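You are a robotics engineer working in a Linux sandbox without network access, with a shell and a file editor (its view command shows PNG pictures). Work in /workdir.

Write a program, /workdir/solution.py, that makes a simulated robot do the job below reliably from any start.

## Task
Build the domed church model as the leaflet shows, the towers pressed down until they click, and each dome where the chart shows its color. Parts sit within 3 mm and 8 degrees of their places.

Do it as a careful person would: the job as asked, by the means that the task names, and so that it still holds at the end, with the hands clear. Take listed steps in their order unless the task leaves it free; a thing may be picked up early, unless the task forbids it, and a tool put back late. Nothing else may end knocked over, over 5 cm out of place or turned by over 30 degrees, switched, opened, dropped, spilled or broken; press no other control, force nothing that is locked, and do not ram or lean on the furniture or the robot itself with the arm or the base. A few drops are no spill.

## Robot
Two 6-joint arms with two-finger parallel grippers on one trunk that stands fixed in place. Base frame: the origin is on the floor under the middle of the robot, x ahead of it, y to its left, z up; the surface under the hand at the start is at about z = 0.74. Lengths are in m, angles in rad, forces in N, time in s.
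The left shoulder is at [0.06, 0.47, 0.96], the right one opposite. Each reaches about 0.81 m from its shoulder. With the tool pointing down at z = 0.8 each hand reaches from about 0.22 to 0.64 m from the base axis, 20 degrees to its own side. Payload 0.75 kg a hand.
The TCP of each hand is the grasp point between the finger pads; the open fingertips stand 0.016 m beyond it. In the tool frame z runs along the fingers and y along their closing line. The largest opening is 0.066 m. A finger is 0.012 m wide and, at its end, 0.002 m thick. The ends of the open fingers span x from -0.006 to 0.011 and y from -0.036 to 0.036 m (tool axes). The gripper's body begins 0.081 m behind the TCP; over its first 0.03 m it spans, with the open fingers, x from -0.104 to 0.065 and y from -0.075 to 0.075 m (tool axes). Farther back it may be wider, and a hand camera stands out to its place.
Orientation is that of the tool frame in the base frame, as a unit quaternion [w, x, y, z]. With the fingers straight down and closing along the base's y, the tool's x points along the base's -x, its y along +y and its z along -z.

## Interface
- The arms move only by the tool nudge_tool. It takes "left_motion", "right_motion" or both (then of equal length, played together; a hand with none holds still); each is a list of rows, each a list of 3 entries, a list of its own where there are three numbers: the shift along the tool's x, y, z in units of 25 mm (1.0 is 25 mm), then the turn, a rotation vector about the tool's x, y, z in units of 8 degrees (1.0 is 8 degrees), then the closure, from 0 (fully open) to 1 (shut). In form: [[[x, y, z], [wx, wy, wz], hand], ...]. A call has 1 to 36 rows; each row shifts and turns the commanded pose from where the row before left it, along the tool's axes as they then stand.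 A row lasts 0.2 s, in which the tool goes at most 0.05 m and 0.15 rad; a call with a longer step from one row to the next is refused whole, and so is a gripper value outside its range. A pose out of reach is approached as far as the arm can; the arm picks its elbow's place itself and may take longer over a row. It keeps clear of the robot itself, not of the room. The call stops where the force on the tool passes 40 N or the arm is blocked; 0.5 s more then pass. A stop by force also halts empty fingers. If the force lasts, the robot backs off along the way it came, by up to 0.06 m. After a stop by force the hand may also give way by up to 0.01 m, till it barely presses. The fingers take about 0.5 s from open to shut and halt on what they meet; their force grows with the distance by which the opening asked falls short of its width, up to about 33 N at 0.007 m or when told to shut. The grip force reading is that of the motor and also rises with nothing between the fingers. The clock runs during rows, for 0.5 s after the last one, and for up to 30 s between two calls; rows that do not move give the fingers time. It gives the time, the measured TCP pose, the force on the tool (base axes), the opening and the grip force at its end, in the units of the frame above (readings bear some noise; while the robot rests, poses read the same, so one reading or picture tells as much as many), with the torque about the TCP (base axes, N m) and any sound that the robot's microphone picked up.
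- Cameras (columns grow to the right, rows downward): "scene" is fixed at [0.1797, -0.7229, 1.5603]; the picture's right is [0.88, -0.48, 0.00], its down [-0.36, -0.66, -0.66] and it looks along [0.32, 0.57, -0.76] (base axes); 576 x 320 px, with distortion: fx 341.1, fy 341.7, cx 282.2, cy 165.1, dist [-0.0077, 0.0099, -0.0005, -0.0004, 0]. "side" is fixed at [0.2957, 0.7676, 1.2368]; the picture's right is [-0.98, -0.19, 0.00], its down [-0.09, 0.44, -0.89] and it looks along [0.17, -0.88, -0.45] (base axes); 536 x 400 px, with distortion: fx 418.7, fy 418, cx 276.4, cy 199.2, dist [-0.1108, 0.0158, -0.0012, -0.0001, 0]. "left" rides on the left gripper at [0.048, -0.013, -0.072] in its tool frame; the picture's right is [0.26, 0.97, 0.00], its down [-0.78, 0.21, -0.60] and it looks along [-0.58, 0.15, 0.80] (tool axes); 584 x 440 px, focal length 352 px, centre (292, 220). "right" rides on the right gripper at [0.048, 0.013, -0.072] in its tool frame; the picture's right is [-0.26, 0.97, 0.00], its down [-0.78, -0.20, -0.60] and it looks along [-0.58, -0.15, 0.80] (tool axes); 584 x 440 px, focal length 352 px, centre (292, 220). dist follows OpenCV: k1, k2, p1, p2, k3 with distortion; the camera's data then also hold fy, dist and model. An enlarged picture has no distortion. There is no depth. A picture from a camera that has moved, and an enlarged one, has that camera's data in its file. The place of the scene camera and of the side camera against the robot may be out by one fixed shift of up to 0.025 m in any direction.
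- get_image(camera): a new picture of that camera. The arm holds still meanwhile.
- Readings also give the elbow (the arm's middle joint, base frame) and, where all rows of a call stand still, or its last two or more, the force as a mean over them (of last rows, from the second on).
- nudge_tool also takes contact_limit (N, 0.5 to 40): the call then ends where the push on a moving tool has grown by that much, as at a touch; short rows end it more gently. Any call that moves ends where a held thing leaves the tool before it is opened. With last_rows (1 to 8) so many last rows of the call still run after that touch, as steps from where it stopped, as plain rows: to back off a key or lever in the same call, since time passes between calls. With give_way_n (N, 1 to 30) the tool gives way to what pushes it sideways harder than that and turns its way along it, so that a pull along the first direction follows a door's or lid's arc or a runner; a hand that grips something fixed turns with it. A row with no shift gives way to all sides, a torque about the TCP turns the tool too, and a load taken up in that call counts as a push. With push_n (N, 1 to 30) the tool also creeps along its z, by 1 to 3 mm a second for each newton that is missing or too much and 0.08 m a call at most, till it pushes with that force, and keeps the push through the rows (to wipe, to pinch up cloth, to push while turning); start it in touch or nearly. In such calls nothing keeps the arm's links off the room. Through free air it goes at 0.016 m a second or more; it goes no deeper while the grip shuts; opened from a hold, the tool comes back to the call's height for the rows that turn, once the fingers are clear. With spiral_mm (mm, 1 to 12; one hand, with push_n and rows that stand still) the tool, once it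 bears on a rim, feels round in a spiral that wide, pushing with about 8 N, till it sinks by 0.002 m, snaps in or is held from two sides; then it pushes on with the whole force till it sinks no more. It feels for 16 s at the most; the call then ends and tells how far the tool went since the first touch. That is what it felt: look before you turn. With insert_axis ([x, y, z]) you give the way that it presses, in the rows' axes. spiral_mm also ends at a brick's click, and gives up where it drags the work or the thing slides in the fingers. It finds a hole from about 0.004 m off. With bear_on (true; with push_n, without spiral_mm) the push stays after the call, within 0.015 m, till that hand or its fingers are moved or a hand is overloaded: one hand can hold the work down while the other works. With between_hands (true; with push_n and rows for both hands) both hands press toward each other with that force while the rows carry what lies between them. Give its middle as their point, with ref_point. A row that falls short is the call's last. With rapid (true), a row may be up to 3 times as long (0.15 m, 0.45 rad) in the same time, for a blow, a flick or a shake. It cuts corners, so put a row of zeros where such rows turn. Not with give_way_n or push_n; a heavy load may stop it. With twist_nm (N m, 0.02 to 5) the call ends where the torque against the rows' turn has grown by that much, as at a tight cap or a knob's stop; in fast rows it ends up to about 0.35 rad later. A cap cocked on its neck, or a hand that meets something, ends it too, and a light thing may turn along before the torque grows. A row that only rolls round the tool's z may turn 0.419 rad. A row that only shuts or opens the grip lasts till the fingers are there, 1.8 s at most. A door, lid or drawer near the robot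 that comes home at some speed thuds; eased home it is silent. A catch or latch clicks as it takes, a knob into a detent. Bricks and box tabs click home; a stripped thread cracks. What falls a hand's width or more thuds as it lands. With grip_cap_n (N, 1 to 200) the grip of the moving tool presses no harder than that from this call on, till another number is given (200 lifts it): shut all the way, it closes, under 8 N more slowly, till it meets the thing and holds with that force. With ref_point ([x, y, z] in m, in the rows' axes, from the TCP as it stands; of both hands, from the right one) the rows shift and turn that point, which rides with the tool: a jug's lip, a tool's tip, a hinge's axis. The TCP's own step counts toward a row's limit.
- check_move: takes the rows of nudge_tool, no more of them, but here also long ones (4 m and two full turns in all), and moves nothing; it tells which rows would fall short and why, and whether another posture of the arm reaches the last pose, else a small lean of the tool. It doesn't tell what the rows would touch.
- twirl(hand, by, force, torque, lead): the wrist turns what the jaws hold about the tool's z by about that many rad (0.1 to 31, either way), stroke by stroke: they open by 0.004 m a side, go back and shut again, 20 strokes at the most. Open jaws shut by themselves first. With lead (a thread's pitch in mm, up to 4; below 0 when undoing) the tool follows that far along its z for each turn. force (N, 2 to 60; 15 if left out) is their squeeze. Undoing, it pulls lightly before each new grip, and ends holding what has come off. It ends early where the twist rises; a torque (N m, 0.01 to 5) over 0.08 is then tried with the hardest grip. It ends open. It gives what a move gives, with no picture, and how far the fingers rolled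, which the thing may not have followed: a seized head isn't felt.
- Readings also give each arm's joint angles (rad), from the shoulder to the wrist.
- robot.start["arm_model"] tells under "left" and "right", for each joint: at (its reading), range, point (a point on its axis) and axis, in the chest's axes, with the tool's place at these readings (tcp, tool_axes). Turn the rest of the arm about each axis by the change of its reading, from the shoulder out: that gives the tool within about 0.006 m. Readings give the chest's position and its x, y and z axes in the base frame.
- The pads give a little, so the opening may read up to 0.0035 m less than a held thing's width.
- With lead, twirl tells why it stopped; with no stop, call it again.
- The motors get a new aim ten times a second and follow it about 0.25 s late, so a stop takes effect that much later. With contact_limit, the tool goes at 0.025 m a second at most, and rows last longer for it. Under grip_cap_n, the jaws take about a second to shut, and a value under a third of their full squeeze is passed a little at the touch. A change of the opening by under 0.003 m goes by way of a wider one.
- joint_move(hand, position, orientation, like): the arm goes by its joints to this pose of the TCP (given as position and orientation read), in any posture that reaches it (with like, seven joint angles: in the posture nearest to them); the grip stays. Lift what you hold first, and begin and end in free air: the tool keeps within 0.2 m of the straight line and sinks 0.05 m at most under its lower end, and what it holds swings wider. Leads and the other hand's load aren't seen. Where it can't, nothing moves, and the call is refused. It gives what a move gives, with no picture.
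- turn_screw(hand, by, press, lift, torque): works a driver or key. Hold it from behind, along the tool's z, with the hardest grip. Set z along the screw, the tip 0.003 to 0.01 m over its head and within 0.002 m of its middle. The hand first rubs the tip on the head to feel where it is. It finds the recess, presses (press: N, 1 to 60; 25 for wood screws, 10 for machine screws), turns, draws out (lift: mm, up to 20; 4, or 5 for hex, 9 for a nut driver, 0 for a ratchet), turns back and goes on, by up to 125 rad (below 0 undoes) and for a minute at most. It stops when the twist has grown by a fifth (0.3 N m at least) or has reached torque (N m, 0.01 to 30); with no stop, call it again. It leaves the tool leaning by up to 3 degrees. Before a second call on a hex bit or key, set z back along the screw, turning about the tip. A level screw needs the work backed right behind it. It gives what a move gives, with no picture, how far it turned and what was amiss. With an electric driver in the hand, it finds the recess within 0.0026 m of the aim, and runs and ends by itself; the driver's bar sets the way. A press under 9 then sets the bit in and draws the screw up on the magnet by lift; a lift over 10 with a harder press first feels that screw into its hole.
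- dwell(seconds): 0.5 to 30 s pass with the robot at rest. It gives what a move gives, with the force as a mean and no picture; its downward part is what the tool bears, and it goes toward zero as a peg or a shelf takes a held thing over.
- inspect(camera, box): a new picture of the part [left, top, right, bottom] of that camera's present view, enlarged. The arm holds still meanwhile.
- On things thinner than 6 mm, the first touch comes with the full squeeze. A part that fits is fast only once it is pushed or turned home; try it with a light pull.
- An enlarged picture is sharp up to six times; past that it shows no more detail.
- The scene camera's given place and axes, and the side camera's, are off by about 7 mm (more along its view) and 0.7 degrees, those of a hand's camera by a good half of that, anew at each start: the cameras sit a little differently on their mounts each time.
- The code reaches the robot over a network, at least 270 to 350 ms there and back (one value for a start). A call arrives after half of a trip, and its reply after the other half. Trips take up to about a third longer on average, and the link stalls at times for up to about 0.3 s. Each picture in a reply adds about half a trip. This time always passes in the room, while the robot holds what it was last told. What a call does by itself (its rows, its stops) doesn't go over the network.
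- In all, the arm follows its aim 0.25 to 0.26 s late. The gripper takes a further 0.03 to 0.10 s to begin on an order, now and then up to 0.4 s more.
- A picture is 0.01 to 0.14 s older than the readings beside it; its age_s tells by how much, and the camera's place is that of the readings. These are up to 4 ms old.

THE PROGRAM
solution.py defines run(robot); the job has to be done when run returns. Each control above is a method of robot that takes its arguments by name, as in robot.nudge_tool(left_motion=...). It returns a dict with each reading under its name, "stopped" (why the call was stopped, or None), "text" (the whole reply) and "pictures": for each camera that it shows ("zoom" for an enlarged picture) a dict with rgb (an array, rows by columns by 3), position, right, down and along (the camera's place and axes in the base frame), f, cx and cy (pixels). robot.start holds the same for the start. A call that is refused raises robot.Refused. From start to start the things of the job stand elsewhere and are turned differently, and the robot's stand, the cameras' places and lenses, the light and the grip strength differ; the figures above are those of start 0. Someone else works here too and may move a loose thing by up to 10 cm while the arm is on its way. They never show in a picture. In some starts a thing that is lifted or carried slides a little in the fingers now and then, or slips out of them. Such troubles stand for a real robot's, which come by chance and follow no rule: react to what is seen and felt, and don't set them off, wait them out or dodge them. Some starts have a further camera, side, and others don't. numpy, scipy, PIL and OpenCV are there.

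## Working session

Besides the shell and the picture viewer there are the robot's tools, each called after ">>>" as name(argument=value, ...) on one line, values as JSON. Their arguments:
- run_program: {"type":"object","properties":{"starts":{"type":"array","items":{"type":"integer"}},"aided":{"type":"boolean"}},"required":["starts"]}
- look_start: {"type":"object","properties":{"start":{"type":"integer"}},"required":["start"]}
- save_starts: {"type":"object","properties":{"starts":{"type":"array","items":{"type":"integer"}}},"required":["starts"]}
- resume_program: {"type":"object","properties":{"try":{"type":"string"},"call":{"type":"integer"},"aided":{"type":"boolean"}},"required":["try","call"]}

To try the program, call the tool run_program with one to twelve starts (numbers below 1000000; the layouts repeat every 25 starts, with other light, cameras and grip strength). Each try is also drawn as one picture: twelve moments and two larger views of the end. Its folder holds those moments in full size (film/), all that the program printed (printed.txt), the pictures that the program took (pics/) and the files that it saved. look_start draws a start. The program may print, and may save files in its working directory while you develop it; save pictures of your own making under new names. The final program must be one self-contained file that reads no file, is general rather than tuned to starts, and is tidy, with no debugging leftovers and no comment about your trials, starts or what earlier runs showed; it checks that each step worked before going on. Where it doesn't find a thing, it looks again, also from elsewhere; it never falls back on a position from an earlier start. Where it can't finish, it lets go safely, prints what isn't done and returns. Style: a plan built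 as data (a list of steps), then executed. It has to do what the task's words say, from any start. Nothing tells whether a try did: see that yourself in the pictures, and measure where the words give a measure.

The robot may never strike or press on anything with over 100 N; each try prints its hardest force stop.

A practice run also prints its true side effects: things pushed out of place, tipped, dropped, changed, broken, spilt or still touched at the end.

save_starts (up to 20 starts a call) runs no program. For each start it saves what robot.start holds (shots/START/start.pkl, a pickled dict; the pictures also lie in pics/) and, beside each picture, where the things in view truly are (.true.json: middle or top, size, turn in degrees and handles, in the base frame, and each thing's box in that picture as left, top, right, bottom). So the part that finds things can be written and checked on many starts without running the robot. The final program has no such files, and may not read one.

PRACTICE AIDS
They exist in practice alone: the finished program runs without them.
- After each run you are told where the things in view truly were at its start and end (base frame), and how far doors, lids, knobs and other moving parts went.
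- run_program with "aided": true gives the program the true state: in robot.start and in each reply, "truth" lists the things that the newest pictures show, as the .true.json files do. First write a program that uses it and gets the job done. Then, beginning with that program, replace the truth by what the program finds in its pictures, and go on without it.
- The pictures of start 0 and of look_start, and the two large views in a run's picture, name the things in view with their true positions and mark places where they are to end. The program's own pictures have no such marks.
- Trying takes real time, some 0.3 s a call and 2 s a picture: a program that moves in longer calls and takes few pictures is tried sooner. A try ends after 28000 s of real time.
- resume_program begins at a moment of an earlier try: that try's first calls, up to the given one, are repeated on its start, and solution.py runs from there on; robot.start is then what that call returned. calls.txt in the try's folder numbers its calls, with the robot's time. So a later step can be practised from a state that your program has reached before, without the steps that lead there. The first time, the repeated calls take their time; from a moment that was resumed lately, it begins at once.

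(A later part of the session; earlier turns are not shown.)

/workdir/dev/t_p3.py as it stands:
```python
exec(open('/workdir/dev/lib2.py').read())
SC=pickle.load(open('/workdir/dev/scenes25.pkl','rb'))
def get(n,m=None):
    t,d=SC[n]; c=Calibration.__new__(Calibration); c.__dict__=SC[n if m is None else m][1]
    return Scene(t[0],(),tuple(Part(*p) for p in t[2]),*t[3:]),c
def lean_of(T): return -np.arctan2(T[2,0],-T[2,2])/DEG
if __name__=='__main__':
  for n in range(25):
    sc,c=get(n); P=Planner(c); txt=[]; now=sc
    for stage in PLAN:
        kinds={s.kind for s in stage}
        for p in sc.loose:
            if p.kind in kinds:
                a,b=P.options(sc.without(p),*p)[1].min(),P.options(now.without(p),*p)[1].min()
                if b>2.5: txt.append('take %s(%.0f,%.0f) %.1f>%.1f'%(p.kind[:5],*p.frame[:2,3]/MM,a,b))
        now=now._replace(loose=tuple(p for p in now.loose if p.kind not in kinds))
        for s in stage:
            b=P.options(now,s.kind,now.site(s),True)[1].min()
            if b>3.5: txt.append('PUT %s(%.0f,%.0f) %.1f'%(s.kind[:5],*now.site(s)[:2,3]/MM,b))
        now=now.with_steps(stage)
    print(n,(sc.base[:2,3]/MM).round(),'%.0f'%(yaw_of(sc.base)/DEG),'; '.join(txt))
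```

```bash
cd /workdir; cat src/65_scene.py src/70_moves.py
```

```text
# ---------------------------------------------------------------------------
# The plan, and what stands where
# ---------------------------------------------------------------------------

Step = namedtuple("Step", "kind site peg")  # the site in the base's axes, and its peg's height (mm)


def on_deck(kind, column, row, *below):
    """Columns run from left to right and rows from the steps to the back, as on the chart."""
    x, y = DECK_MIDDLE + PEG_PITCH * np.array([column, row])
    return Step(kind, (x, y, DECK_TOP + sum(KINDS[name].seat for name in below)), 9 if below else 12)


# The leaflet's stages; the order within a stage is free.
PLAN = [
    [on_deck("short tower", column, row) for column, row in ((-1, -1), (1, -1), (-1, 1), (1, 1))],
    [on_deck("tall tower", column, row) for column, row in ((0, -1), (-1, 0), (1, 0), (0, 1))],
    [on_deck("central tower", 0, 0)],
    [on_deck("purple dome", -1, -1, "short tower"), on_deck("pink dome", 1, -1, "short tower"),
     on_deck("yellow dome", -1, 1, "short tower"), on_deck("teal dome", 1, 1, "short tower")],
    [on_deck("orange dome", 0, -1, "tall tower"), on_deck("green dome", -1, 0, "tall tower"),
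     on_deck("blue dome", 1, 0, "tall tower"), on_deck("red dome", 0, 1, "tall tower")],
    [on_deck("tent spire", 0, 0, "central tower")],
    [Step("tree", (*TREE_SPOT, PLAZA_TOP), 12), on_deck("gold dome", 0, 0, "central tower", "tent spire")],
]
STEPS = [step for stage in PLAN for step in stage]

Part = namedtuple("Part", "kind frame")


def site_in_base(step):
    return upright(np.array(step.site) * MM, np.pi / 8)


class Scene(namedtuple("Scene", "base built loose clutter table_edge easel_foot")):
    """The base's pose, the steps done, the loose parts, and what else is on the table."""

    def site(self, step):
        return self.base @ site_in_base(step)

    def model(self):
        return [(BASE, ALONE)] + [(KINDS[step.kind].solids, site_in_base(step)) for step in self.built]

    def things(self):
        return ([(solids, self.base @ place) for solids, place in self.model()]
                + [(KINDS[part.kind].solids, part.frame) for part in self.loose])

    def without(self, part):
        return self._replace(loose=tuple(other for other in self.loose if other is not part))

    def with_part(self, part):
        return self._replace(loose=self.loose + (part,))

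    def with_steps(self, steps):
        return self._replace(built=self.built + tuple(steps))

    def without_step(self, step):
        return self._replace(built=tuple(other for other in self.built if other != step))

    def missing(self):
        """The parts that are neither built in nor known to be loose."""
        wanted = Counter(step.kind for step in STEPS if step not in self.built)
        return list((wanted - Counter(part.kind for part in self.loose)).elements())

    def columns(self):
        """Upright cylinders (x, y, top, radius) that hold everything but the base and the easels."""
        columns = [(x, y, TABLE_Z + 0.055, 0.028) for x, y, _ in self.clutter]
        columns += [(*self.site(step)[:3, 3] + UP * step.peg * MM, 0.008)
                    for step in STEPS if step.peg == 12 and step not in self.built]
        for name, frame in list(self.loose) + [(step.kind, self.site(step)) for step in self.built]:
            kind, tilt = KINDS[name], tilt_of(frame)
            levels = list(kind.outline)
            if tilt > 10 * DEG:
                levels += [(levels[0][0] * share, kind.radius) for share in (0, 0.25, 0.5, 0.75)]
            columns += [(*carry(frame, UP * z * MM) + UP * radius * MM * np.sin(tilt), radius * MM)
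                        for z, radius in levels]
        return np.array(columns)

    def distance(self, points):
        """How far points are from the table, all that is on it, and the robot's stand (m)."""
        x, y, z = np.moveaxis(np.float32(points), -1, 0)
        foot = self.easel_foot[np.clip((y - MAP_YS[0]) / CELL, 0, len(MAP_YS) - 1).astype(int)]
        nearest = np.minimum(z - TABLE_Z, np.maximum(0.9 * (foot - x) + 0.38 * (z - TABLE_Z), z - 1.02))
        own_stand = np.hypot(np.maximum(x - 0.1, 0), np.maximum(z - 0.75, 0)) - 0.105
        nearest, within = np.minimum(nearest, own_stand), carry(inverse(self.base), points)
        for middle, half, top in ((0, (127.5, 116.5), PLAZA_TOP), (DECK_MIDDLE, 97, DECK_TOP),
                                  ((DECK_MIDDLE[0], -100), (26, 12), 31)):
            beside = (np.abs(within[..., :2] / MM - middle) - half).max(-1) * MM
            nearest = np.minimum(nearest, np.maximum(beside, within[..., 2] - top * MM))
        for cx, cy, top, radius in self.columns():
            low = (z < top + 0.03) & (np.abs(x - cx) < 0.055)
            beside = np.hypot(x[low] - cx, y[low] - cy) - radius
            nearest[low] = np.minimum(nearest[low], np.maximum(beside, z[low] - top))
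        return nearest


def base_in(views, scene):
    """The base's pose: near where it was if the views bear that out, else wherever its deck shows."""
    near = nearest_views(views, scene.base[:3, 3], 6)
    fits = [(view, fit_in_room(view, scene.model(), scene.base, spread(6 * MM, 2 * DEG))) for view in near]
    if np.median([fit.score for _, fit in fits]) < 0.35:
        fits = find_base(views)
    if not fits:
        raise Trouble("the base is not in sight")
    twists = [twist_between(scene.base, view.frame @ fit.frame) for view, fit in fits]
    return on_table(nudged(scene.base, np.median(twists, 0)))


def revised(scene, views, first):
    """The scene as the views show it now, and the built steps that they do not bear out.

    What is not in its place is looked for on the table; a step is undone if its part turns up there.
    """
    if not first:
        scene = scene._replace(base=base_in(views, scene))
    for part in scene.loose:
        if not is_there(views, *part, scene.without(part).things()):
            scene = scene.without(part)
    unseen = [step for step in scene.built
              if not is_there(views, step.kind, scene.site(step), scene.without_step(step).things())]
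    for view in views:
        view.hide([] if first else scene.things())
    spots = [spot for spot in small_things(views, scene.base, 0.012 if first else 0.004)
             if all(np.linalg.norm(spot - part.frame[:3, 3]) > 0.025 for part in scene.loose)]
    names = scene.missing() + [step.kind for step in unseen]
    found, others = find_parts(views, spots, names, not first, scene.clutter)
    for name, spot in found:
        if name not in scene.missing():
            scene = scene.without_step(next(step for step in unseen if step.kind == name and step in scene.built))
        frame = measure_part(views, name, pose(spot))[0] if first else likeliest_pose(views, name, spot)
        scene = scene.with_part(Part(name, frame))
    return scene._replace(clutter=[spot for spot in others if spot[0] > 0.3]), unseen


# ---------------------------------------------------------------------------
# Choosing grips and ways
# ---------------------------------------------------------------------------

LEANS = np.r_[-45, -40, -35, -20:61:5, 80, 95] * DEG  # the steepest ones serve for parts that have fallen over
ROLLS = np.array([0, -12, 12]) * DEG  # round parts may be held with one finger higher than the other
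FINGER_ROOM = 0.014  # how much wider than a part the fingers open
DETOUR = 1.0  # what it costs to set a part down and take it anew
HOPELESS = 50.0

# take, put: the tool's pose in the part's axes; the goal is a step, or a pose on the table
Hold = namedtuple("Hold", "hand grip take put cost")
Move = namedtuple("Move", "part hold goal")
Options = namedtuple("Options", "grips tools costs")


def lattice(xs, ys, zs):
    return list(itertools.product(*(np.linspace(low, high, int((high - low) / 19) + 2)
                                    for low, high in (xs, ys, zs))))


def hand_spheres(hand, opening):
    """Spheres (x, y, z, radius) in the tool's axes that outline the hand."""
    body = (lattice((-20, 18), (-75, 75), (-95, -77)) + lattice((-38, 25), (-33, 33), (-125, -107))
            + lattice((-120, -66), (-22, 22), (-113, -95))
            + lattice((41, 65), np.array([-12, 12]) - 15 * SIDE[hand], (-94, -70)))
    edges = [solid.corners[:4] * (1 - share) + solid.corners[4:] * share
             for solid in finger_solids(opening) for share in (0, 0.1, 0.2, 0.35, 0.5, 0.65, 0.8, 1, 1.1)]
    fingers = np.vstack([np.vstack([corners, corners[1::2].mean(0)]) for corners in edges])
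    wrist = [(0, 0, z, 42) for z in (-160, -190, -220)]
    return np.vstack([np.c_[body, np.full(len(body), 4)], np.c_[fingers, np.zeros(len(fingers))], wrist]) * MM


def part_spheres(kind, held):
    """Spheres in the tool's axes that outline a part held at this pose."""
    points = [np.vstack([ring(kind.radius * 0.8, z), UP * z]) for z in np.linspace(0, kind.height * 0.7, 3)]
    return np.c_[carry(held, np.vstack(points) * MM), np.full(27, 0.002)]


def clearance(scene, tools, joints, spheres):
    """For each tool pose, the least distance of the hand and the forearm from the scene."""
    points = spheres[:, :3] @ tools[:, :3, :3].swapaxes(1, 2) + tools[:, None, :3, 3]
    back = -arm_direction(joints[:, 0], joints[:, 1] + joints[:, 2])
    wrist = tools[:, :3, 3] - tools[:, :3, 2] * WRIST_TO_TCP
    forearm = wrist[:, None] + back[:, None] * np.arange(0.03, 0.25, 0.03)[:, None]
    radii = np.r_[spheres[:, 3], np.full(forearm.shape[1], 0.036)]
    return (scene.distance(np.concatenate([points, forearm], 1)) - radii).min(1)


def grip_opening(grip):
    return grip.width * MM + FINGER_ROOM


def tool_on(grip, heading, lean, roll):
    """The tool's pose in the part's axes."""
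    rotation = rot(UP * heading) @ rot([roll, 0, 0]) @ pointing(0, lean)
    return pose((UP * grip.height - rotation @ (3, 0, grip.depth)) * MM, rotation)


@functools.cache
def postures(grip, sided):
    """The tool's poses for this grip: for each roll and lean, from all sides."""
    headings, rolls = np.arange(0, 360, 45 if sided else 15) * DEG, [0] if sided or grip.width < 15 else ROLLS
    return np.array([[tool_on(grip, heading, lean, roll) for heading in headings] for roll in rolls for lean in LEANS])


def join(taking, putting):
    """The best hold that serves both for taking a part and for putting it down."""
    total = taking.costs + putting.costs
    best = np.unravel_index(total.argmin(), total.shape)
    return Hold(HANDS[best[0]], taking.grips[best[1]], taking.tools[best], putting.tools[best], total[best])


def least_cost(taking, putting):
    """What it costs at the least to change the hold on the way."""
    return taking.costs.min() + DETOUR + putting.costs.min()


def free_spots(scene, count=10):
    """Open places on the table, well apart from each other; first those that both hands reach."""
    spots = np.array([(x, y, TABLE_Z) for x in np.arange(max(scene.table_edge + 0.035, 0.3), 0.56, 0.01)
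                      for y in np.arange(-0.4, 0.401, 0.01)])
    level = scene.columns()
    room = (np.linalg.norm(spots[:, None, :2] - level[:, :2], axis=2) - level[:, 3]).min(1)
    far = np.max([np.linalg.norm(spots - SHOULDER[hand], axis=1) for hand in HANDS], 0)
    merit = np.minimum(room, 0.06) - 0.2 * np.maximum(far - 0.6, 0)
    merit[(room < 0.032) | over_base(scene.base, spots, 0.032)] = -np.inf
    merit[over_base(scene.base, spots, 0.05)] -= 0.01
    while count and merit.max() > -np.inf:
        spot = spots[merit.argmax()]
        merit[np.linalg.norm(spots - spot, axis=1) < 0.04] = -np.inf
        count -= 1
        yield spot


class Planner:
    def __init__(self, calibration):
        self.calibration = calibration
        self.failures = []  # (hand, tool pose) of grips that have not worked

    def effort(self, scene, hand, grip, tools, fitting):
        """What it costs to have the open hand at each of these poses; fitting a part asks more."""
        above = tools + np.outer(np.r_[UP * (0.03 if fitting else 0.012), 0], [0, 0, 0, 1])
        lean, roll = np.arccos(np.clip(-tools[:, 2, 2], -1, 1)), np.abs(tools[:, 2, 1])
        joints = self.calibration.joints_for(hand, tools)
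        room = np.minimum(leeway(joints), leeway(self.calibration.joints_for(hand, above)))
        askew = wrap(np.arctan2(-tools[:, 0, 1], tools[:, 1, 1]) - joints[:, 0])
        cost = ((lean / ((32 if fitting else 60) * DEG)) ** 2 + 3 * roll + 0.15 * askew ** 2
                + 0.4 * np.exp(-np.abs(room) / 0.08) + 0.15 * (tools[:, 2, 0] < -0.01)
                + (0.8 if fitting else 0.3) * np.exp((JOINT_LOW[2] - joints[:, 2]) / 0.15))
        for other, tool in self.failures:
            off = np.abs(tools - tool)
            cost += (other == hand) * (off.max((1, 2)) < 0.1) * (off[:, :3, 3].max(1) < 0.015)
        good = (room > 0) & (lean < 64 * DEG) & (roll < 0.3)
        gap = clearance(scene, tools[good], joints[good], hand_spheres(hand, grip_opening(grip)))
        cost[~good] = np.inf
        cost[good] += np.where(gap > 0.002, 4 * np.exp(-gap / 0.004), np.inf)
        return cost

    def options(self, scene, name, frame, fitting=False):
        """For each hand and posture, the best side from which to hold a part at this pose, and its cost."""
        kind, grips, best, least = KINDS[name], [], [], []
        for grip, extra in ((kind.body, 0), (kind.tip, np.inf if fitting else 1.0)):
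            if grip:
                tools = postures(grip, kind.sided)
                costs = np.array([self.effort(scene, hand, grip, (frame @ tools).reshape(-1, 4, 4), fitting)
                                  for hand in HANDS]).reshape(2, *tools.shape[:2])
                grips += [grip] * len(tools)
                best.append(tools[np.arange(len(tools)), costs.argmin(2)])
                least.append(costs.min(2) + extra)
        return Options(grips, np.hstack(best), np.hstack(least))

    def taking(self, scene, part):
        return self.options(scene.without(part), *part)

    def by_way_of(self, scene, part, frames, onward):
        """The best move of the part to one of these poses on the table, and its cost with what follows."""
        taking, best = self.taking(scene, part), (np.inf, None)
        for frame in frames:
            there = self.options(scene.without(part), part.kind, frame)
            hold = join(taking, there)
            if hold.cost + DETOUR < best[0]:
                total = hold.cost + DETOUR + onward(frame, there)
                best = min(best, (total, Move(part, hold, frame)), key=lambda way: way[0])
        return best

    def by_way_of_table(self, scene, part, onward):
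        """The same, for standing the part on a free spot."""
        frames = [upright(spot, np.pi / 8) for spot in free_spots(scene.without(part))]
        return self.by_way_of(scene, part, frames, onward)

    def out_of_the_way(self, scene, part, later):
        """The move that stands the part where it is easily taken in the later scene."""
        return self.by_way_of_table(
            scene, part, lambda frame, _: self.options(later, part.kind, frame).costs.min())[1]

    def turned_round(self, scene, part):
        """The move that lays a fallen part down again, so that it can then be stood up."""
        spots = list(free_spots(scene.without(part), 3))
        standing = [self.options(scene.without(part), part.kind, upright(spot, np.pi / 8)) for spot in spots]
        frames = [lying_at(KINDS[part.kind], spot, heading * DEG, tilt_of(part.frame))
                  for spot in spots for heading in (135, 180, 225)]
        return self.by_way_of(scene, part, frames, lambda _, there: min(join(there, up).cost for up in standing))[1]

    def rescue(self, scene, todo):
        """The move, if any is needed, that fetches a part before these steps shut it in behind the model."""
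        later = scene.with_steps(todo)._replace(loose=())
        for part in scene.loose:
            if over_base(scene.base, part.frame[:3, 3], 0.12) and not over_base(scene.base, part.frame[:3, 3], 0):
                cost = self.options(later, *part).costs.min()
                if cost > 3 and cost > self.taking(scene, part).costs.min() + DETOUR:
                    return self.out_of_the_way(scene, part, scene.without(part).with_steps(todo))
        return None

    def make_room(self, scene, part):
        """The move, if there is one, that takes away a neighbour which keeps the hand from the part."""
        for other in scene.without(part).loose:
            near = np.linalg.norm(other.frame[:3, 3] - part.frame[:3, 3]) < 0.15
            if near and self.taking(scene.without(other), part).costs.min() < np.inf:
                if move := self.out_of_the_way(scene, other, scene.without(other)):
                    return move
        return None

    def next_step(self, scene, todo):
        """The step that the others would hinder most, a part for it, and the options at both ends."""
        putting = {step: self.options(scene, step.kind, scene.site(step), True) for step in todo}

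        def urgency(step):
            crowded = scene.with_steps(other for other in todo if other is not step)
            last = self.options(crowded, step.kind, scene.site(step), True).costs.min()
            return min(last, HOPELESS) - 0.9 * min(putting[step].costs.min(), HOPELESS)

        step = max(todo, key=urgency)
        alike = [other for other in todo if other.kind == step.kind]
        parts = [part for part in scene.loose if part.kind == step.kind]
        if len(parts) < len(alike):
            raise Trouble(f"a {step.kind} is not in sight")
        taking = [self.taking(scene, part) for part in parts]
        costs = [[min(join(take, putting[other]).cost, least_cost(take, putting[other]), HOPELESS)
                  for take in taking] for other in alike]
        chosen = linear_sum_assignment(costs)[1][alike.index(step)]
        return step, parts[chosen], taking[chosen], putting[step]

    def next_move(self, scene, todo):
        """A part, a hold, and the step or the pose on the table that the part is to go to."""
        if move := self.rescue(scene, todo):
            return move
        step, part, taking, putting = self.next_step(scene, todo)
        hold = join(taking, putting)
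        if hold.cost > least_cost(taking, putting):
            cost, move = self.by_way_of_table(scene, part, lambda _, there: join(there, putting).cost)
            if cost < hold.cost:
                return move
        if hold.cost < np.inf:
            return Move(part, hold, step)
        if taking.costs.min() == np.inf:
            move = self.make_room(scene, part)
        elif is_lying(part.frame):
            move = self.turned_round(scene, part)
        if not move:
            raise Trouble(f"no grip gets the {step.kind} to its place")
        return move

    def way_aside(self, scene, hand, load, grip):
        """The pose on the table at which the part in the hand is best set down."""
        kind, spots = KINDS[load.kind], list(free_spots(scene))
        for place in (upright, functools.partial(lying_at, kind)):
            frames = np.array([place(spot, yaw * DEG) for spot in spots for yaw in range(0, 360, 15)])
            costs = self.effort(scene, hand, grip, frames.reshape(-1, 4, 4) @ inverse(load.frame), False)
            if costs.min(initial=np.inf) < np.inf:
                return frames[costs.argmin()]
        raise Trouble(f"there is no room to set the {load.kind} down")

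    def gaps(self, scene, hand, joints, spheres):
        tools = np.array([self.calibration.true_tool(hand, angles) for angles in joints])
        return clearance(scene, tools, joints, spheres)

    def vantage(self, scene, hand, tool, height, spheres):
        """A pose this far over the given one; a leaning hand draws back, so that its camera sees the spot."""
        back = tool[:3, 2] * (1, 1, 0) * height / tool[2, 2] * (tool[2, 0] < 0)
        for share in (1, 0.5, 0):
            line = [self.calibration.within_reach(hand, shifted(tool, offset))
                    for offset in np.linspace(UP * 0.026, UP * height + share * back, 6)]
            joints = self.calibration.joints_for(hand, np.array(line))
            if leeway(joints).min() >= 0 and self.gaps(scene, hand, joints, spheres).min() > 0.008:
                break
        return line[-1]

    def ascent(self, hand, tool, height, inward):
        """Joint vectors that lift the tool to this height and then draw it in."""
        rise = max(height - tool[2, 3], 0)
        lifted = [shifted(tool, UP * z) for z in np.linspace(0, rise, int(rise / 0.015) + 2)]
        tools = [self.calibration.within_reach(hand, frame) for frame in lifted]
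        tools += [self.calibration.within_reach(hand, lifted[-1], pull) for pull in np.arange(inward, 0, -0.03)[::-1]]
        return self.calibration.joints_for(hand, np.array(tools))

    def route(self, scene, hand, start, goal, spheres):
        """The lowest clear way between two tool poses: up, across and down, as joint vectors."""
        best = -np.inf, None
        lowest = min(start[2, 3], goal[2, 3])
        for height, inward in itertools.product(np.arange(lowest, max(lowest, 1.13) + 0.01, 0.025), (0, 0.06, 0.12)):
            up, down = (self.ascent(hand, tool, height, inward) for tool in (start, goal))
            if leeway(np.vstack([up, down])).min() < -0.05:
                continue
            across = np.linspace(up[-1], down[-1], int(np.abs(up[-1] - down[-1]).max() / 0.04) + 2)
            over, *ends = (self.gaps(scene, hand, leg, spheres) for leg in (across, up, down))
            margin = min(over.min() - 0.024, *(gap.min() - min(gap[0] - 0.003, 0.015) for gap in ends))
            if margin > best[0]:
                best = margin, (up[1:], across[-1:], down[-2::-1])
            if margin >= 0:
                break
        if best[0] < -0.012:
            raise Trouble("there is no clear way for the hand")
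        return best[1]
```

```bash
cd /workdir; cat src/80_build.py; cat dev/trace.py; cat dev/t_plan.py
```

```text
# ---------------------------------------------------------------------------
# Doing the work
# ---------------------------------------------------------------------------

# Where the left hand looks from: x, y, heading and lean (degrees); the right hand mirrors it
LOOKOUTS = np.array([(0.30, 0.05, 0, -10), (0.30, 0.28, 0, -15), (0.40, 0.18, 70, 0), (0.48, 0.24, 0, -5),
                     (0.42, 0.40, -60, 0), (0.55, 0.42, -110, 0), (0.52, 0.50, 0, -12), (0.30, 0.52, 0, -15)])
OTHER_LOOKOUTS = LOOKOUTS + (0.03, 0.05, -25, -3)

# Where the load is aimed at its peg, try by try (mm)
TRIES = [(0, 0)] * 2 + [(radius * np.cos(angle), radius * np.sin(angle))
                        for radius, count in ((1.0, 5), (2.0, 7)) for angle in np.arange(count) * 4 * np.pi / count]
MOST_SETBACKS, MOST_MOVES = 16, 60


def lookout(hand, x, y, heading, lean):
    return pose([x, y * SIDE[hand], 1.05], pointing(heading * DEG * SIDE[hand], lean * DEG))


def aligned(frame, target, sided):
    """The target's pose, turned about its axis to be as near to the frame as the part's shape allows."""
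    turn = target[:3, :3].T @ frame[:3, :3]
    spin = np.arctan2(turn[1, 0] - turn[0, 1], turn[0, 0] + turn[1, 1])
    return target @ upright(np.zeros(3), spin - wrap(spin, np.pi / 4) if sided else spin)


def standoff(part, grip):
    """How far over the grip the fingers are well clear of the part."""
    kind = KINDS[part.kind]
    return (kind.radius if is_lying(part.frame) else kind.height - grip.height) * MM + 0.035


class Builder:
    def __init__(self, robot):
        self.calibration = Calibration(robot.start)
        self.arms = {hand: Arm(robot, hand, self.calibration) for hand in HANDS}
        self.planner = Planner(self.calibration)
        self.scene = None
        self.unseen = []  # built steps that the last look round did not bear out
        self.busy = "right"  # the hand that is not parked
        self.load = None  # the part in that hand, with its pose in the tool's axes
        self.grip = None  # where that part is held
        self.attempt = None  # the pose at which that hand is trying to take or fit a part
        self.moves = 0

    @property
    def arm(self):
        return self.arms[self.busy]

    # --- getting about ---

    def outline(self):
        spheres = hand_spheres(self.busy, self.arm.opening())
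        if self.load:
            spheres = np.vstack([spheres, part_spheres(KINDS[self.load.kind], self.load.frame)])
        return spheres

    def go(self, tool):
        arm = self.arm
        if self.scene is None:
            return arm.follow([arm.joints_for(tool)])
        for leg in self.planner.route(self.scene, arm.hand, arm.tool(), tool, self.outline()):
            if np.abs(leg - arm.joints()).max() > 0.01:
                arm.follow(leg, 0.04 if self.load else 0.07)

    def park(self):
        self.go(lookout(self.busy, *LOOKOUTS[-1]))

    def use(self, hand):
        if hand != self.busy:
            self.park()
            self.busy = hand

    def go_over(self, tool, height, scene):
        self.go(self.planner.vantage(scene, self.busy, tool, height, self.outline()))

    def hover(self, tool, height):
        """Goes to this height over the pose, from above, so that the joints are set for going on down."""
        for rise, step in ((height + 0.012, 0.02), (height, 0.01)):
            self.arm.slide(shifted(tool, UP * rise), step)

    def rise(self, height):
        tool = self.arm.tool()
        self.arm.follow(self.planner.ascent(self.busy, tool, tool[2, 3] + height, 0)[1:], 0.025)

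    # --- taking stock ---

    def look_around(self, lookouts):
        views = []
        for hand in HANDS:
            self.use(hand)
            for place in lookouts[::SIDE[hand]]:
                self.go(self.calibration.within_reach(hand, lookout(hand, *place)))
                if self.arm.closure:
                    self.arm.set_opening(FULL_OPENING)
                views.append(self.arm.look())
        return views

    def reframe(self, views):
        self.calibration.solve(6)
        for view in views:
            view.frame = self.calibration.camera(view.hand, view.joints)

    def calibrate(self, views):
        """Fits the arms' hidden errors to what they saw of their fingers, the base and the parts."""
        calibration = self.calibration
        own = {hand: [view for view in views if view.hand == hand] for hand in HANDS}
        for hand in HANDS:
            fingers = find_jaws(own[hand], spread(6 * MM, 0.6 * DEG)).frame
            calibration.mount[hand] = inverse(fingers)
            calibration.mount_prior[hand] = inverse(fingers), spread(1.5 * MM, 0.35 * DEG)
            for view in own[hand]:
                view.foreground, view.hidden = [(view.foreground[0][0], fingers)], None
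                view.frame = calibration.camera(hand, view.joints)
        fits = find_base(views)
        if {view.hand for view, _ in fits} != set(HANDS):
            raise Trouble("the base is not in sight")
        calibration.add(on_table(fits[0][0].frame @ fits[0][1].frame), fits)
        self.reframe(views)
        base = calibration.stands[0]
        for name, spot in find_parts(views, small_things(views, base), [step.kind for step in STEPS])[0]:
            calibration.add(*measure_part(views, name, pose(spot)))
        self.reframe(views)
        for hand in HANDS:
            for view in own[hand]:
                view.foreground = [(view.foreground[0][0], inverse(calibration.mount[hand]))]
            fingers = find_jaws(own[hand], spread(3 * MM, 0.1 * DEG)).frame
            calibration.jaws[hand] = calibration.mount[hand] @ fingers
            calibration.mount[hand] = inverse(fingers)
        return on_table(calibration.stands[0])

    def take_stock(self):
        """Looks the table over; if a part is not found, once more from elsewhere."""
        views, first = self.look_around(LOOKOUTS), self.scene is None
        if first:
            base = self.calibrate(views)
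            self.scene = Scene(base, (), (), [], *table_limits(views, base))
        self.scene, self.unseen = revised(self.scene, views, first)
        if self.scene.missing() or self.unseen:
            self.scene, self.unseen = revised(self.scene, self.look_around(OTHER_LOOKOUTS), False)

    # --- measuring at close range ---

    def see_part(self, part, doubt):
        """The part as it is before the open hand."""
        view, kind, others = self.arm.look(), KINDS[part.kind], self.scene.without(part).things()
        fit = fit_part(view, kind, part.frame, others, doubt)
        frame = view.frame @ fit.frame
        if fit.score < 0.08 or unlikeness(view, kind, frame, others) > 0.7:
            raise Trouble(f"the {part.kind} is not where it was")
        return Part(part.kind, aligned(part.frame, frame, kind.sided))

    def see_load(self, view):
        """Measures how the part lies in the fingers; False if that cannot be made out."""
        kind, held = KINDS[self.load.kind], self.load.frame
        play = 0.8 * DEG if kind.sided else 2.5 * DEG
        pivot, spin = lever(-held[:3, 2] * self.grip.height * MM), np.r_[0, 0, 0, held[:3, 2]]
        covariance = (pivot @ spread([2.5 * MM, 0.6 * MM, 2.5 * MM], [play, 4 * DEG, play]) @ pivot.T
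                      + np.outer(spin, spin) * (0 if kind.sided else 15 * DEG) ** 2)
        mount = self.calibration.mount[self.busy]
        axes = turned_axes(mount[:3, :3].T)
        fit = view.fit([(kind.solids, ALONE)], inverse(mount) @ held, axes @ covariance @ axes.T,
                       view.in_axes(self.scene.things()), levels=(8, 4, 2, 1))
        if fit.score > 0.08:
            self.load = Part(self.load.kind, mount @ fit.frame)
        return fit.score > 0.08

    def see_site(self, view, step, site, doubt):
        """Measures where the step's site is, from as much of the model as the view shows."""
        others = [(KINDS[part.kind].solids, part.frame) for part in self.scene.loose]
        if self.load:
            others.append((KINDS[self.load.kind].solids, self.arm.tool() @ self.load.frame))
        model = [(solids, inverse(site_in_base(step)) @ place) for solids, place in self.scene.model()]
        fit = fit_in_room(view, model, site, spread(doubt, [0.3 * DEG, 0.3 * DEG, doubt / 0.2]), others,
                          levels=(4, 2, 1) if doubt > 2 * MM else (2, 1))
        if fit.score < (0.24 if doubt > 2 * MM else 0.15):
            if fit.seen > 250:
                raise Trouble("the base is not where it was")
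            return site
        site = view.frame @ fit.frame
        self.scene = self.scene._replace(base=on_table(on_table(site) @ inverse(site_in_base(step))))
        return site

    # --- handling ---

    def holds_well(self):
        opening = self.arm.opening()
        return opening > 0.001 and abs(opening + 0.0015 - self.grip.width * MM) < 0.005

    def check_grip(self):
        if not self.holds_well():
            raise Trouble(f"the {self.load.kind} is not held as it should be")

    def reach_for(self, part, hold):
        """Brings the open fingers down round the part; gives the part as seen from close by."""
        arm, play = self.arm, hold.grip.play * MM
        part = self.see_part(part, 5 * MM)
        for attempt in range(4):
            self.hover(part.frame @ hold.take, 0.014)
            part = self.see_part(part, 2 * MM)
            goal = carry(part.frame, UP * hold.grip.height * MM)
            pads = carry(inverse(part.frame @ hold.take), goal)
            arm.descend(pads, goal, -0.8 * play)
            miss = carry(arm.tool(), pads) - goal
            if np.hypot(*miss[:2]) < 1.8 * MM and abs(miss[2]) < play * (1 + attempt / 5):
                return part
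        raise Trouble(f"the fingers do not get round the {part.kind}")

    def pick(self, part, hold):
        self.use(hold.hand)
        arm, scene, self.grip = self.arm, self.scene, hold.grip
        arm.set_opening(grip_opening(hold.grip), rest=3)
        self.attempt = part.frame @ hold.take
        self.go_over(self.attempt, standoff(part, hold.grip), scene.without(part))
        self.scene = scene.without(part)
        try:
            part = self.reach_for(part, hold)
        except Trouble:
            self.scene = scene
            raise
        held = inverse(arm.tool()) @ part.frame
        arm.set_opening(hold.grip.width * MM + 0.003, rest=2)
        arm.set_opening(0, rest=5)
        self.load = Part(part.kind, shifted(held, [0, -carry(held, UP * hold.grip.height * MM)[1], 0]))
        self.check_grip()
        self.attempt = None
        self.rise(0.03)
        self.check_grip()

    def carrying(self, target):
        """The tool's pose that puts the load at the target."""
        frame = aligned(self.arm.tool() @ self.load.frame, target, KINDS[self.load.kind].sided)
        return frame @ inverse(self.load.frame)

    def load_over(self, target):
        """The load's pose in the target's axes."""
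        return inverse(target) @ self.arm.tool() @ self.load.frame

    def let_go(self):
        """Opens the fingers; gives the part as it was left."""
        part = Part(self.load.kind, self.arm.tool() @ self.load.frame)
        self.load = None
        self.arm.set_opening(self.arm.opening() + FINGER_ROOM + 0.001)
        return part

    def set_down(self, tool, frame):
        """Stands or lays the load at this pose on the table, with the tool about as given."""
        arm = self.arm
        self.attempt = tool
        self.go_over(tool, 0.04, self.scene)
        sure = self.see_load(arm.look()) and self.holds_well()
        self.hover(self.carrying(frame), 0.012 if sure else 0.03)
        trail = arm.trail()
        arm.descend(self.load.frame[:3, 3], frame[:3, 3], 0.003 if sure else 0.02)
        arm.relax(trail)
        if sure and (arm.tool() @ self.load.frame - frame)[2, 3] > 0.007:
            raise Trouble(f"the {self.load.kind} does not get down to the table")
        part = self.let_go()
        self.rise(standoff(part, self.grip) - 0.012)
        self.scene = self.scene.with_part(Part(part.kind, part.frame if is_lying(frame) else on_table(part.frame)))

    def sight_on(self, step, site, doubt):
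        self.check_grip()
        view = self.arm.look()
        if not self.see_load(view):
            raise Trouble(f"the {step.kind} cannot be made out in the fingers")
        return self.see_site(view, step, site, doubt)

    def thread(self, step, site):
        """Lowers the load on to its peg, with a new aim whenever it lands on top."""
        arm, peg, first = self.arm, step.peg * MM, site
        for aside in TRIES:
            self.hover(self.carrying(site), peg + 0.015)
            site = self.sight_on(step, shifted(first, (site - first)[:3, 3] * (1, 1, 0)), 1.2 * MM)
            if tilt_of(self.load_over(site)) > 2.5 * DEG:
                self.hover(self.carrying(site), peg + 0.015)
            beyond = arm.tool()[:3, 2] * (1, 1, 0) * 1.2 * MM  # a slanting view makes the site seem nearer
            trail = arm.trail()
            arm.descend(self.load.frame[:3, 3], carry(site, np.r_[aside, step.peg] * MM) + beyond, peg + 0.003)
            if self.load_over(site)[2, 3] < peg - 0.004:
                return site
            arm.relax(trail)
            self.rise(0.012)
        raise Trouble(f"the {step.kind} does not go on to its peg")

    def mount(self, hold, step):
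        arm, site, clicks = self.arm, self.scene.site(step), step.kind.endswith("tower")
        self.attempt = site @ hold.put
        self.go_over(self.attempt, step.peg * MM + 0.04, self.scene)
        arm.heard = []
        site = self.thread(step, self.sight_on(step, site, 4 * MM))
        for _ in range(6 if clicks else 2):
            if not (arm.clicked() if clicks else self.load_over(site)[2, 3] < 1.5 * MM):
                arm.press(4)
        if clicks and not arm.clicked():
            raise Trouble(f"the {step.kind} does not click")
        part, before = self.let_go(), self.scene
        self.scene = before.with_steps([step])
        if not self.sits_well(step, site) or clicks and not arm.clicked():
            self.scene = before.with_part(part)
            raise Trouble(f"the {step.kind} does not sit well")
        self.rise(standoff(part, self.grip) - 0.012)

    def sits_well(self, step, site):
        """Whether the part between the open fingers is seen to be down on its peg."""
        view, kind, others = self.arm.look(), KINDS[step.kind], self.scene.without_step(step).things()
        site = self.see_site(view, step, site, 2 * MM)
        fit = fit_in_room(view, [(kind.solids, ALONE)], site, spread([MM, MM, 4 * MM], 1.5 * DEG), others)
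        frame = view.frame @ fit.frame
        off = inverse(site) @ frame
        return unlikeness(view, kind, frame, others) < 0.75 and off[2, 3] < 4.5 * MM and tilt_of(off) < 7 * DEG

    # --- the job ---

    def clear_hand(self):
        """Gets the hand empty and out from among the parts."""
        if self.load and self.arm.opening() > 0.001:
            kind = KINDS[self.load.kind]
            if not self.holds_well() and kind.tip:  # it has slid down, and hangs by its top
                drop = kind.tip.height - self.grip.height
                self.load, self.grip = Part(self.load.kind, self.load.frame @ pose(-UP * drop * MM)), kind.tip
            self.rise(0.035)
            frame = self.planner.way_aside(self.scene, self.busy, self.load, self.grip)
            self.set_down(frame @ inverse(self.load.frame), frame)
        self.load = None
        if self.arm.tool()[2, 3] < 0.97:
            self.rise(0.05)

    def carry_out(self, move):
        self.moves += 1
        self.pick(move.part, move.hold)
        if isinstance(move.goal, Step):
            self.mount(move.hold, move.goal)
        else:
            self.set_down(move.goal @ move.hold.put, move.goal)
        self.attempt = None

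    def work(self):
        """Looks the table over and does the steps that are left, until it sees that none is."""
        self.take_stock()
        while len(self.scene.built) < len(STEPS):
            for stage in PLAN:
                while todo := [step for step in stage if step not in self.scene.built]:
                    if self.moves > MOST_MOVES:
                        return
                    self.carry_out(self.planner.next_move(self.scene, todo))
            self.take_stock()

    def succeeds(self, *actions):
        """Does these in turn, and notes the trouble if one fails."""
        try:
            for action in actions:
                action()
        except Trouble as trouble:
            print("Setback:", trouble)
            if self.attempt is not None:
                self.planner.failures.append((self.busy, self.attempt))
            self.attempt = None
            return False
        return True

    def build(self):
        any(self.succeeds(self.clear_hand, self.work) for _ in range(MOST_SETBACKS))
        any(self.succeeds(self.clear_hand, self.park) for _ in range(3))
        built = self.scene.built if self.scene else ()
        if left := [step.kind for step in STEPS if step not in built or step in self.unseen]:
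            print("Not done, or not seen to be:", ", ".join(left))
        else:
            print("The model is built.")


def run(robot):
    Builder(robot).build()


# ---- tracing (development only)
import pickle,time,traceback,resource
np.set_printoptions(precision=1,suppress=True,linewidth=220)
_L=[]; _S={'n':-1,'b':None,'fits':[],'un':[]}
def _plain(sc): return sc and (sc.base,[STEPS.index(s) for s in sc.built],[tuple(p) for p in sc.loose],sc.clutter,sc.table_edge,sc.easel_foot)
def _say(*a): print('%4.0f'%max(x.reply['t'] for x in _S['b'].arms.values()),*a,flush=True)
def _tw(a,b):
    e=twist_between(a,b); return '(%.1f %.1f %.1f|%.1f %.1f %.1f)'%(*e[:3]/MM,*e[3:]/DEG)
def _wrap(cls,name,after=None,before=None):
    f=getattr(cls,name)
    def g(self,*a,**k):
        m=before(self,*a,**k) if before else None
        r=f(self,*a,**k)
        if after: after(self,m,r,*a,**k)
        return r
    setattr(cls,name,g)
def _view(self,m,v,P):
    b=_S['b']; _S['n']+=1
    _L.append(dict(n=_S['n'],hand=self.hand,jpg=cv2.imencode('.jpg',P['rgb'],[cv2.IMWRITE_JPEG_QUALITY,93,cv2.IMWRITE_JPEG_SAMPLING_FACTOR,0x111111])[1],lens=(P['f'],P['cx'],P['cy']),white=np.median(P['rgb'].reshape(-1,3)[::50]/np.maximum(v.colour.reshape(-1,3)[::50],1e-3),0),frame=v.frame,joints=v.joints,opening=self.opening(),
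        mount=self.calibration.mount[self.hand],scene=_plain(b.scene),load=b.load and tuple(b.load),calls=[],t=self.reply['t']))
_wrap(Arm,'view_of',_view)
def _look(self):
    r=self.robot.get_image(camera=self.hand); v=self.view_of(r['pictures'][self.hand]); _L[-1]['truth']=r.get('truth'); return v
Arm.look=_look
_wrap(View,'fit',lambda s,m,r,*a,**k:_S['fits'].append(r) or _S['fits'].__delitem__(slice(0,-5)))
_un=unlikeness
def unlikeness(*a,**k):
    r=_un(*a,**k); _S['un']=_S['un'][-5:]+[r]; return r
_it=is_there
def is_there(views,name,frame,others):
    _S['un']=[]; r=_it(views,name,frame,others); np.median(_S['un'] or 1)>0.45 and _S.setdefault('there',[]).append('%s%s:%.2f/%d'%('' if r else 'GONE ',name[:4],np.median(_S['un'] or 0),len(_S['un']))); return r
_wrap(Builder,'__init__',before=lambda s,*a:_S.update(b=s))
def _sp(s,m,r,part,doubt):
    _say('  #%d part'%_S['n'],_tw(part.frame,r.frame),'s%.2f u%.2f'%(max(f.score for f in _S['fits'][-(3 if KINDS[part.kind].sided and not is_lying(part.frame) else 1):]),_S['un'][-1])); _L[-1]['calls'].append(('part',tuple(part),r.frame))
_wrap(Builder,'see_part',_sp)
def _sl(s,m,r,view):
    a,b=m.frame,s.load.frame; g=UP*s.grip.height*MM
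    _say('  #%d load'%_S['n'],(carry(b,g)-carry(a,g))/MM,'tilt',np.cross(a[:3,2],b[:3,2])/DEG,'s%.2f w%.1f'%(_S['fits'][-1].score,s.arm.opening()/MM)); _L[-1]['calls'].append(('load',tuple(m),s.load.frame))
_wrap(Builder,'see_load',_sl,lambda s,v:s.load)
def _ss(s,m,r,view,step,site,doubt):
    _S['site']=r; _say('  #%d site'%_S['n'],_tw(site,r),'s%.2f n%d'%(_S['fits'][-1].score,_S['fits'][-1].seen)); _L[-1]['calls'].append(('site',STEPS.index(step),site,doubt,r))
_wrap(Builder,'see_site',_ss)
_F=lambda s:'F%s %s'%(np.round(s.reply[s.hand+'_ft_force']).astype(int),s.reply.get('heard') or '')
def _off(s):
    b=_S['b']; st=_S.get('site'); 
    if st is None or not b.load: return ''
    e=(s.tool()@b.load.frame)[:3,3]-st[:3,3]; az=azimuth(s.hand,st[:3,3]); e=rot(-UP*az)@e/MM
    return 'foot r%.1f t%.1f z%.1f'%tuple(e)
def _db(s,point,goal,beyond): _S['hop']=(point,goal,[]); _pl(s,0,0)
def _da(s,m,r,*a):
    l=np.array(_S['hop'][2]); _S['hop']=None; i=np.argmax(l[:,2]<1.5) if (l[:,2]<1.5).any() else -1
    _say('    descend n%d land r%.1f t%.1f | end r%.1f t%.1f z%.1f | free %.1f F%.1f'%(len(l),*l[i,:2],*l[-1,:3],l[l[:,2]>3,3].max(initial=-9),l[-1,3]),*s.heard[-2:]); _S.setdefault('stairs',[]).append((_S['n'],l))
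_wrap(Arm,'descend',_da,_db)
def _pl(s,m,r,*a,**k):
    if _S.get('hop'): p,g,l=_S['hop']; l.append([*rot(-UP*azimuth(s.hand,g))@(carry(s.tool(),p)-g)/MM,s.reply[s.hand+'_ft_force'][2]])
    h=s.reply.get('heard')
    if h and h!='snap' and a: _say('    HEARD',h)
_wrap(Arm,'play',_pl)
def _cm(s,m,r,step,*a):
    r or _say('  NOT SITTING')
    f=_S['fits'][-1]; o=inverse(_S['site'])@_L[-1]['frame']@f.frame; _say('  #%d mounted s%.2f u%.2f'%(_S['n'],f.score,_S['un'][-1]),o[:3,3]/MM,'tilt %.1f'%(tilt_of(o)/DEG))
_wrap(Builder,'sits_well',_cm)
_wrap(Arm,'press',lambda s,m,r,f:_say('    press',f,_off(s),_F(s)),lambda s,f:s.tool())
_wrap(Builder,'pick',None,lambda s,p,h:_S.update(site=None) or _say('PICK',p.kind,'LYING'*int(is_lying(p.frame)),(p.frame[:2,3]/MM).round(),h.hand,'TIP'*(h.grip is KINDS[p.kind].tip),'lean %s (%s) cost %.1f'%(_lr(p.frame@h.take),_lr(h.take),h.cost)))
def _lr(T): return '%.0f/%.0f'%(np.arccos(np.clip(-T[2,2],-1,1))/DEG*(1 if T[2,0]<0 else -1),np.arcsin(T[2,1])/DEG)
_wrap(Builder,'check_grip',None,lambda s:s.attempt is not None and _S.get('site') is None and _say('    w%.1f'%(s.arm.opening()/MM)))
_wrap(Arm,'take_aim_from_reading',None,lambda s:hasattr(s,'aim') and _say('    RE-AIM',_tw(read_tool(s.reply,s.hand),s.aim)))
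_wrap(Builder,'mount',None,lambda s,h,st:_say('MOUNT',st.kind,(s.scene.site(st)[:3,3]/MM).round()))
_wrap(Builder,'set_down',None,lambda s,h,F:_say('SET DOWN',(F[:2,3]/MM).round(),'LYING'*int(is_lying(F))))
_wrap(Builder,'take_stock',lambda s,m,r:_say('STOCK #%d base'%_S['n'],(s.scene.base[:2,3]/MM).round(),'%.0f'%(yaw_of(s.scene.base)/DEG),len(s.scene.built),'built',len(s.scene.loose),'loose',[(p.kind,(carry(p.frame,UP*KINDS[p.kind].height/2*MM)/MM).round().tolist(),round(np.arctan2(*p.frame[1::-1,2])/DEG)) for p in s.scene.loose if is_lying(p.frame)],'missing',s.scene.missing(),len(s.scene.clutter),'clutter',*_S.pop('there',[])) or _dump())
_T=Trouble.__init__
def _ti(s,*a): _T(s,*a); _S['hop']=None; _S['b'] and _say('TROUBLE',str(a[0])[:90],'#%d'%_S['n'],'scores',[round(float(f.score),2) for f in _S['fits'][-3:]],'u',np.round(_S['un'][-1:],2).tolist(),'tool',(_S['b'].arm.tool()[:3,3]/MM).round(),'w%.1f'%(_S['b'].arm.opening()/MM))
Trouble.__init__=_ti
def _dump(): pickle.dump((_L,_S['b'].calibration.__dict__|{'sightings':[]},_S.get('stairs'),_plain(_S['b'].scene)),open('log.pkl','wb'))
_run=run
def run(robot):
    import sys; out=sys.stdout; sys.stdout=open('trace.txt','w'); t0=time.time()
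    try: _run(robot)
    except Exception: traceback.print_exc(file=sys.stdout); raise
    finally:
        sys.stdout.close(); sys.stdout=out; b=_S['b']; _dump()
        T=open('trace.txt').read().split('\n')
        print('built',b.scene and len(b.scene.built),'pics',len(_L),'real %.0fs cpu %.0fs mem %d'%(time.time()-t0,time.process_time(),resource.getrusage(0).ru_maxrss/1e3),*[l[:75] for l in T if 'TROUBLE' in l][:6],T[-2][:100],sep='; ')
__name__='x'; exec(open('/workdir/dev/t_p3.py').read())
def lean_roll(T): return '%.0f/%.0f'%(np.arccos(-T[2,2])/DEG*(1 if T[2,0]<0 else -1),np.arcsin(T[2,1])/DEG)
for n in map(int,sys.argv[1:]):
    sc,c=get(n); P=Planner(c); txt=[]; t=time.process_time(); k=0
    try:
        for stage in PLAN:
            while todo:=[s for s in stage if s not in sc.built]:
                m=P.next_move(sc,todo); k+=1; assert k<40; h=m.hold; step=isinstance(m.goal,Step)
                a=m.part.frame@h.take; b=(sc.site(m.goal) if step else m.goal)@h.put; s2=sc.without(m.part); K=KINDS[m.part.kind]
                S=hand_spheres(h.hand,grip_opening(h.grip)); g=[P.gaps(s2,h.hand,c.joints_for(h.hand,T[None]),S)[0]/MM for T in (a,b)]
                va=P.vantage(s2,h.hand,a,standoff(m.part,h.grip),S); P.route(sc,h.hand,lookout(h.hand,*LOOKOUTS[-1]),va,S)
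                SL=np.vstack([hand_spheres(h.hand,h.grip.width*MM),part_spheres(K,inverse(h.take))]); vb=P.vantage(s2,h.hand,b,.052,SL); P.route(s2,h.hand,c.within_reach(h.hand,shifted(a,UP*.03)),vb,SL)
                if h.cost>3.5 or h.grip is K.tip or min(g)<6 or abs(a[2,1])>.05: txt.append('%s%s%s %s %s gaps %.0f,%.0f c%.1f'%(m.part.kind[:5],'' if step else '>T',' TIP'*(h.grip is K.tip),h.hand[0],lean_roll(a),*g,h.cost))
                sc=s2.with_steps([m.goal]) if step else s2.with_part(Part(m.part.kind,m.goal))
    except Trouble as e: txt.append('TROUBLE '+str(e))
    print(n,'moves',k,'%.0fs'%(time.process_time()-t),'; '.join(txt),flush=True)
```

```bash
cd /workdir; (timeout 500 python dev/t_plan.py 24 > /tmp/p24.txt 2>&1 &) ; timeout 500 python dev/t_plan.py 9; sleep 20; cat /tmp/p24.txt; cat dev/lib2.py; cat dev/stat.py; cat dev/see2.py
```

```text
9 moves 25 43s tall  r 45/0 gaps 38,16 c3.5; tent  r 30/0 gaps 4,4 c4.5; tree l 56/-12 gaps 14,3 c8.0
import sys,os,pickle,time,glob,json
sys.path.insert(0,'/workdir/dev')
for f in sorted(glob.glob('/workdir/src/*.py')):
    exec(compile(open(f).read(),f,'exec'))
np.set_printoptions(precision=3,suppress=True,linewidth=200)
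def load_log(run):
    out=[]
    for e in pickle.load(open(f'/workdir/runs/{run}/log.pkl','rb')):
        if e[0]=='skip': continue
        tag,h,r,P,tw=e; P=dict(P); P['rgb']=cv2.imdecode(P['rgb'],-1); out.append((tag,h,r,P,tw))
    return out
def load_start(n): return pickle.load(open(f'/workdir/shots/{n}/start.pkl','rb'))
def tile(ims,cols,path='/workdir/pics/m.png',scale=1.0):
    ims=[cv2.resize(i,None,fx=scale,fy=scale,interpolation=cv2.INTER_AREA) if scale!=1 else i for i in ims]
    h=max(i.shape[0] for i in ims); w=max(i.shape[1] for i in ims)
    out=np.zeros((h*((len(ims)+cols-1)//cols),w*cols,3),np.uint8)
    for k,i in enumerate(ims): out[k//cols*h:k//cols*h+i.shape[0],k%cols*w:k%cols*w+i.shape[1]]=i
    cv2.imwrite(path,out[:,:,::-1])
def u8(a,gain=(182,165,140)): return np.clip(a*gain,0,255).astype(np.uint8)
def overlay(view,things,crop=True,size=(584,440),margin=10):
    lens=view.lens
    if crop:
        lo,hi=lens.window(np.vstack([carry(things[0][1],s.corners*MM) for s in things[0][0]]),margin)
        c=(lo+hi)/2; k=min(size[0]/max((hi-lo)[0],1),size[1]/max((hi-lo)[1],1))
    else: c=lens.size/2; k=size[0]/lens.size[0]
    M=np.array([[k,0,size[0]/2-k*c[0]],[0,k,size[1]/2-k*c[1]]])
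    im=cv2.warpAffine(view.colour,M,size,flags=cv2.INTER_CUBIC)
    L=Lens(lens.f*k,*(M@np.r_[lens.centre,1]),*size)
    d=draw(L,list(things)+view.foreground,view.frame[2,:3])
    a,b=u8(im),u8(d.colour)
    e=cv2.Canny(b,40,80)>0
    o=a.copy(); o[e]=(0,255,255)
    return a,o,b
class FakeRobot:
    def __init__(s,start): s.start=start
def replay(run):
    n=int(run.split('start')[1]); st=load_start(n); c=Calibration(st); rb=FakeRobot(st); A={h:Arm(rb,h,c) for h in HANDS}; V=[]
    for tag,h,r,P,tw in load_log(run):
        A[h].reply=r; v=A[h].view_of(P); v.tag=tag; V.append(v)
    return st,c,A,V
RUNS=[os.path.basename(p) for p in sorted(glob.glob('/workdir/runs/01[89]_start*'))]
def truth(n):
    d={}
    for f in glob.glob(f'/workdir/shots/{n}/pics/*.true.json'):
        j=json.load(open(f)); j=j if isinstance(j,list) else j['things']
        for t in j: d[(t['name'],tuple(np.round(t['centre'],3)))]=t
    return list(d.values())
def cmap(a): return cv2.applyColorMap(np.uint8(np.clip(a[::-1,::-1],0,1)*255),cv2.COLORMAP_VIRIDIS)[:,:,::-1]
def load_run(run):
    L,cd=pickle.load(open(f'/workdir/runs/{run}/log.pkl','rb'))[:2]; c=Calibration.__new__(Calibration); c.__dict__=cd; return L,c
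def view_from(e):
    rgb=cv2.imdecode(e['jpg'],-1); f,cx,cy=e['lens']
    v=View((rgb/e['white']).astype(np.float32),Lens(f,cx-.5,cy-.5,rgb.shape[1],rgb.shape[0]),e['frame'],[(finger_solids(e['opening']),inverse(e['mount']))])
    v.hand,v.joints,v.bare=e['hand'],e['joints'],bare_table(v); return v
def scene_from(e):
    s=e['scene']; return s and Scene(s[0],tuple(STEPS[i] for i in s[1]),tuple(Part(*p) for p in s[2]),*s[3:])
def things_of(e):
    "things in the camera's axes as measured in this picture"
    sc=scene_from(e); C=inverse(e['frame']); first=[]; load=e['load']
    for c in e['calls']:
        if c[0]=='load': load=(c[1][0],c[2])
        if c[0]=='site': sc=sc._replace(base=c[-1]@inverse(site_in_base(STEPS[c[1]])))
        if c[0]=='part': first.append((KINDS[c[1][0]].solids,C@c[2]))
    if load: first.insert(0,(KINDS[load[0]].solids,inverse(e['mount'])@load[1]))
    return first+[(s,C@f) for s,f in sc.things()]
import sys,glob,re,collections,numpy as np
R=sys.argv[1]; T=collections.defaultdict(list); M=collections.defaultdict(list); P=collections.defaultdict(list)
cls=lambda k:'small' if k.split()[0] in('pink','purple','teal','yellow') else 'large' if k.split()[0] in('red','blue','green','orange') else k.split()[0]
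for f in sorted(glob.glob(f'/workdir/runs/{R}_start*/trace.txt')):
    cur=None
    for l in open(f):
        m=re.match(r'\s*\d+ (PICK|MOUNT|SET DOWN|STOCK|TROUBLE) ?([a-z]+ ?[a-z]*)?',l)
        if m:
            cur=None
            if m[1]=='MOUNT': cur=[0]; T[cls(m[2])].append(cur); k=cls(m[2])
            if m[1]=='PICK': cur=[0]; P[cls(m[2])].append(cur)
        elif 'descend' in l and cur: cur[0]+=1
        m=re.search(r'mounted s(\S+) u(\S+) \[(.*)\] tilt (\S+)',l)
        if m: M[k].append([float(m[1]),float(m[2]),*map(float,m[3].split()),float(m[4])])
for k in T:
    a=np.array(M[k]); print(k,'tries',sorted(collections.Counter(t[0] for t in T[k]).items()),'| picks',sorted(collections.Counter(t[0] for t in P[k]).items()))
    if len(a): print('     mounted: s min %.2f u max %.2f xy max %.1f z %.1f..%.1f (med %.1f) tilt med %.1f max %.1f'%(a[:,0].min(),a[:,1].max(),np.hypot(a[:,2],a[:,3]).max(),a[:,4].min(),a[:,4].max(),np.median(a[:,4]),np.median(a[:,5]),a[:,5].max()))
exec(open('/workdir/dev/lib2.py').read())
# usage: see2.py mode run:n ...
mode=sys.argv[1]; ims=[]; cache={}
for a in sys.argv[2:]:
    run,n=a.split(':'); run=run if 'start' in run else os.environ.get('R','033')+'_start'+run
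    if run not in cache: cache={run:load_run(run)}
    e=cache[run][0][int(n)]; v=view_from(e); r=overlay(v,things_of(e),crop='c' in mode,margin=45)
    for k,im in zip('aob',r):
        if k in mode:
            im=np.ascontiguousarray(im[::-1,::-1]); cv2.putText(im,a,(5,20),0,0.7,(255,0,0),2); ims.append(im)
tile(ims,min(len(ims),3 if len(ims)%3==0 else 4 if len(ims)>4 else 2),scale=1.0 if len(ims)<=6 else 0.75)
```

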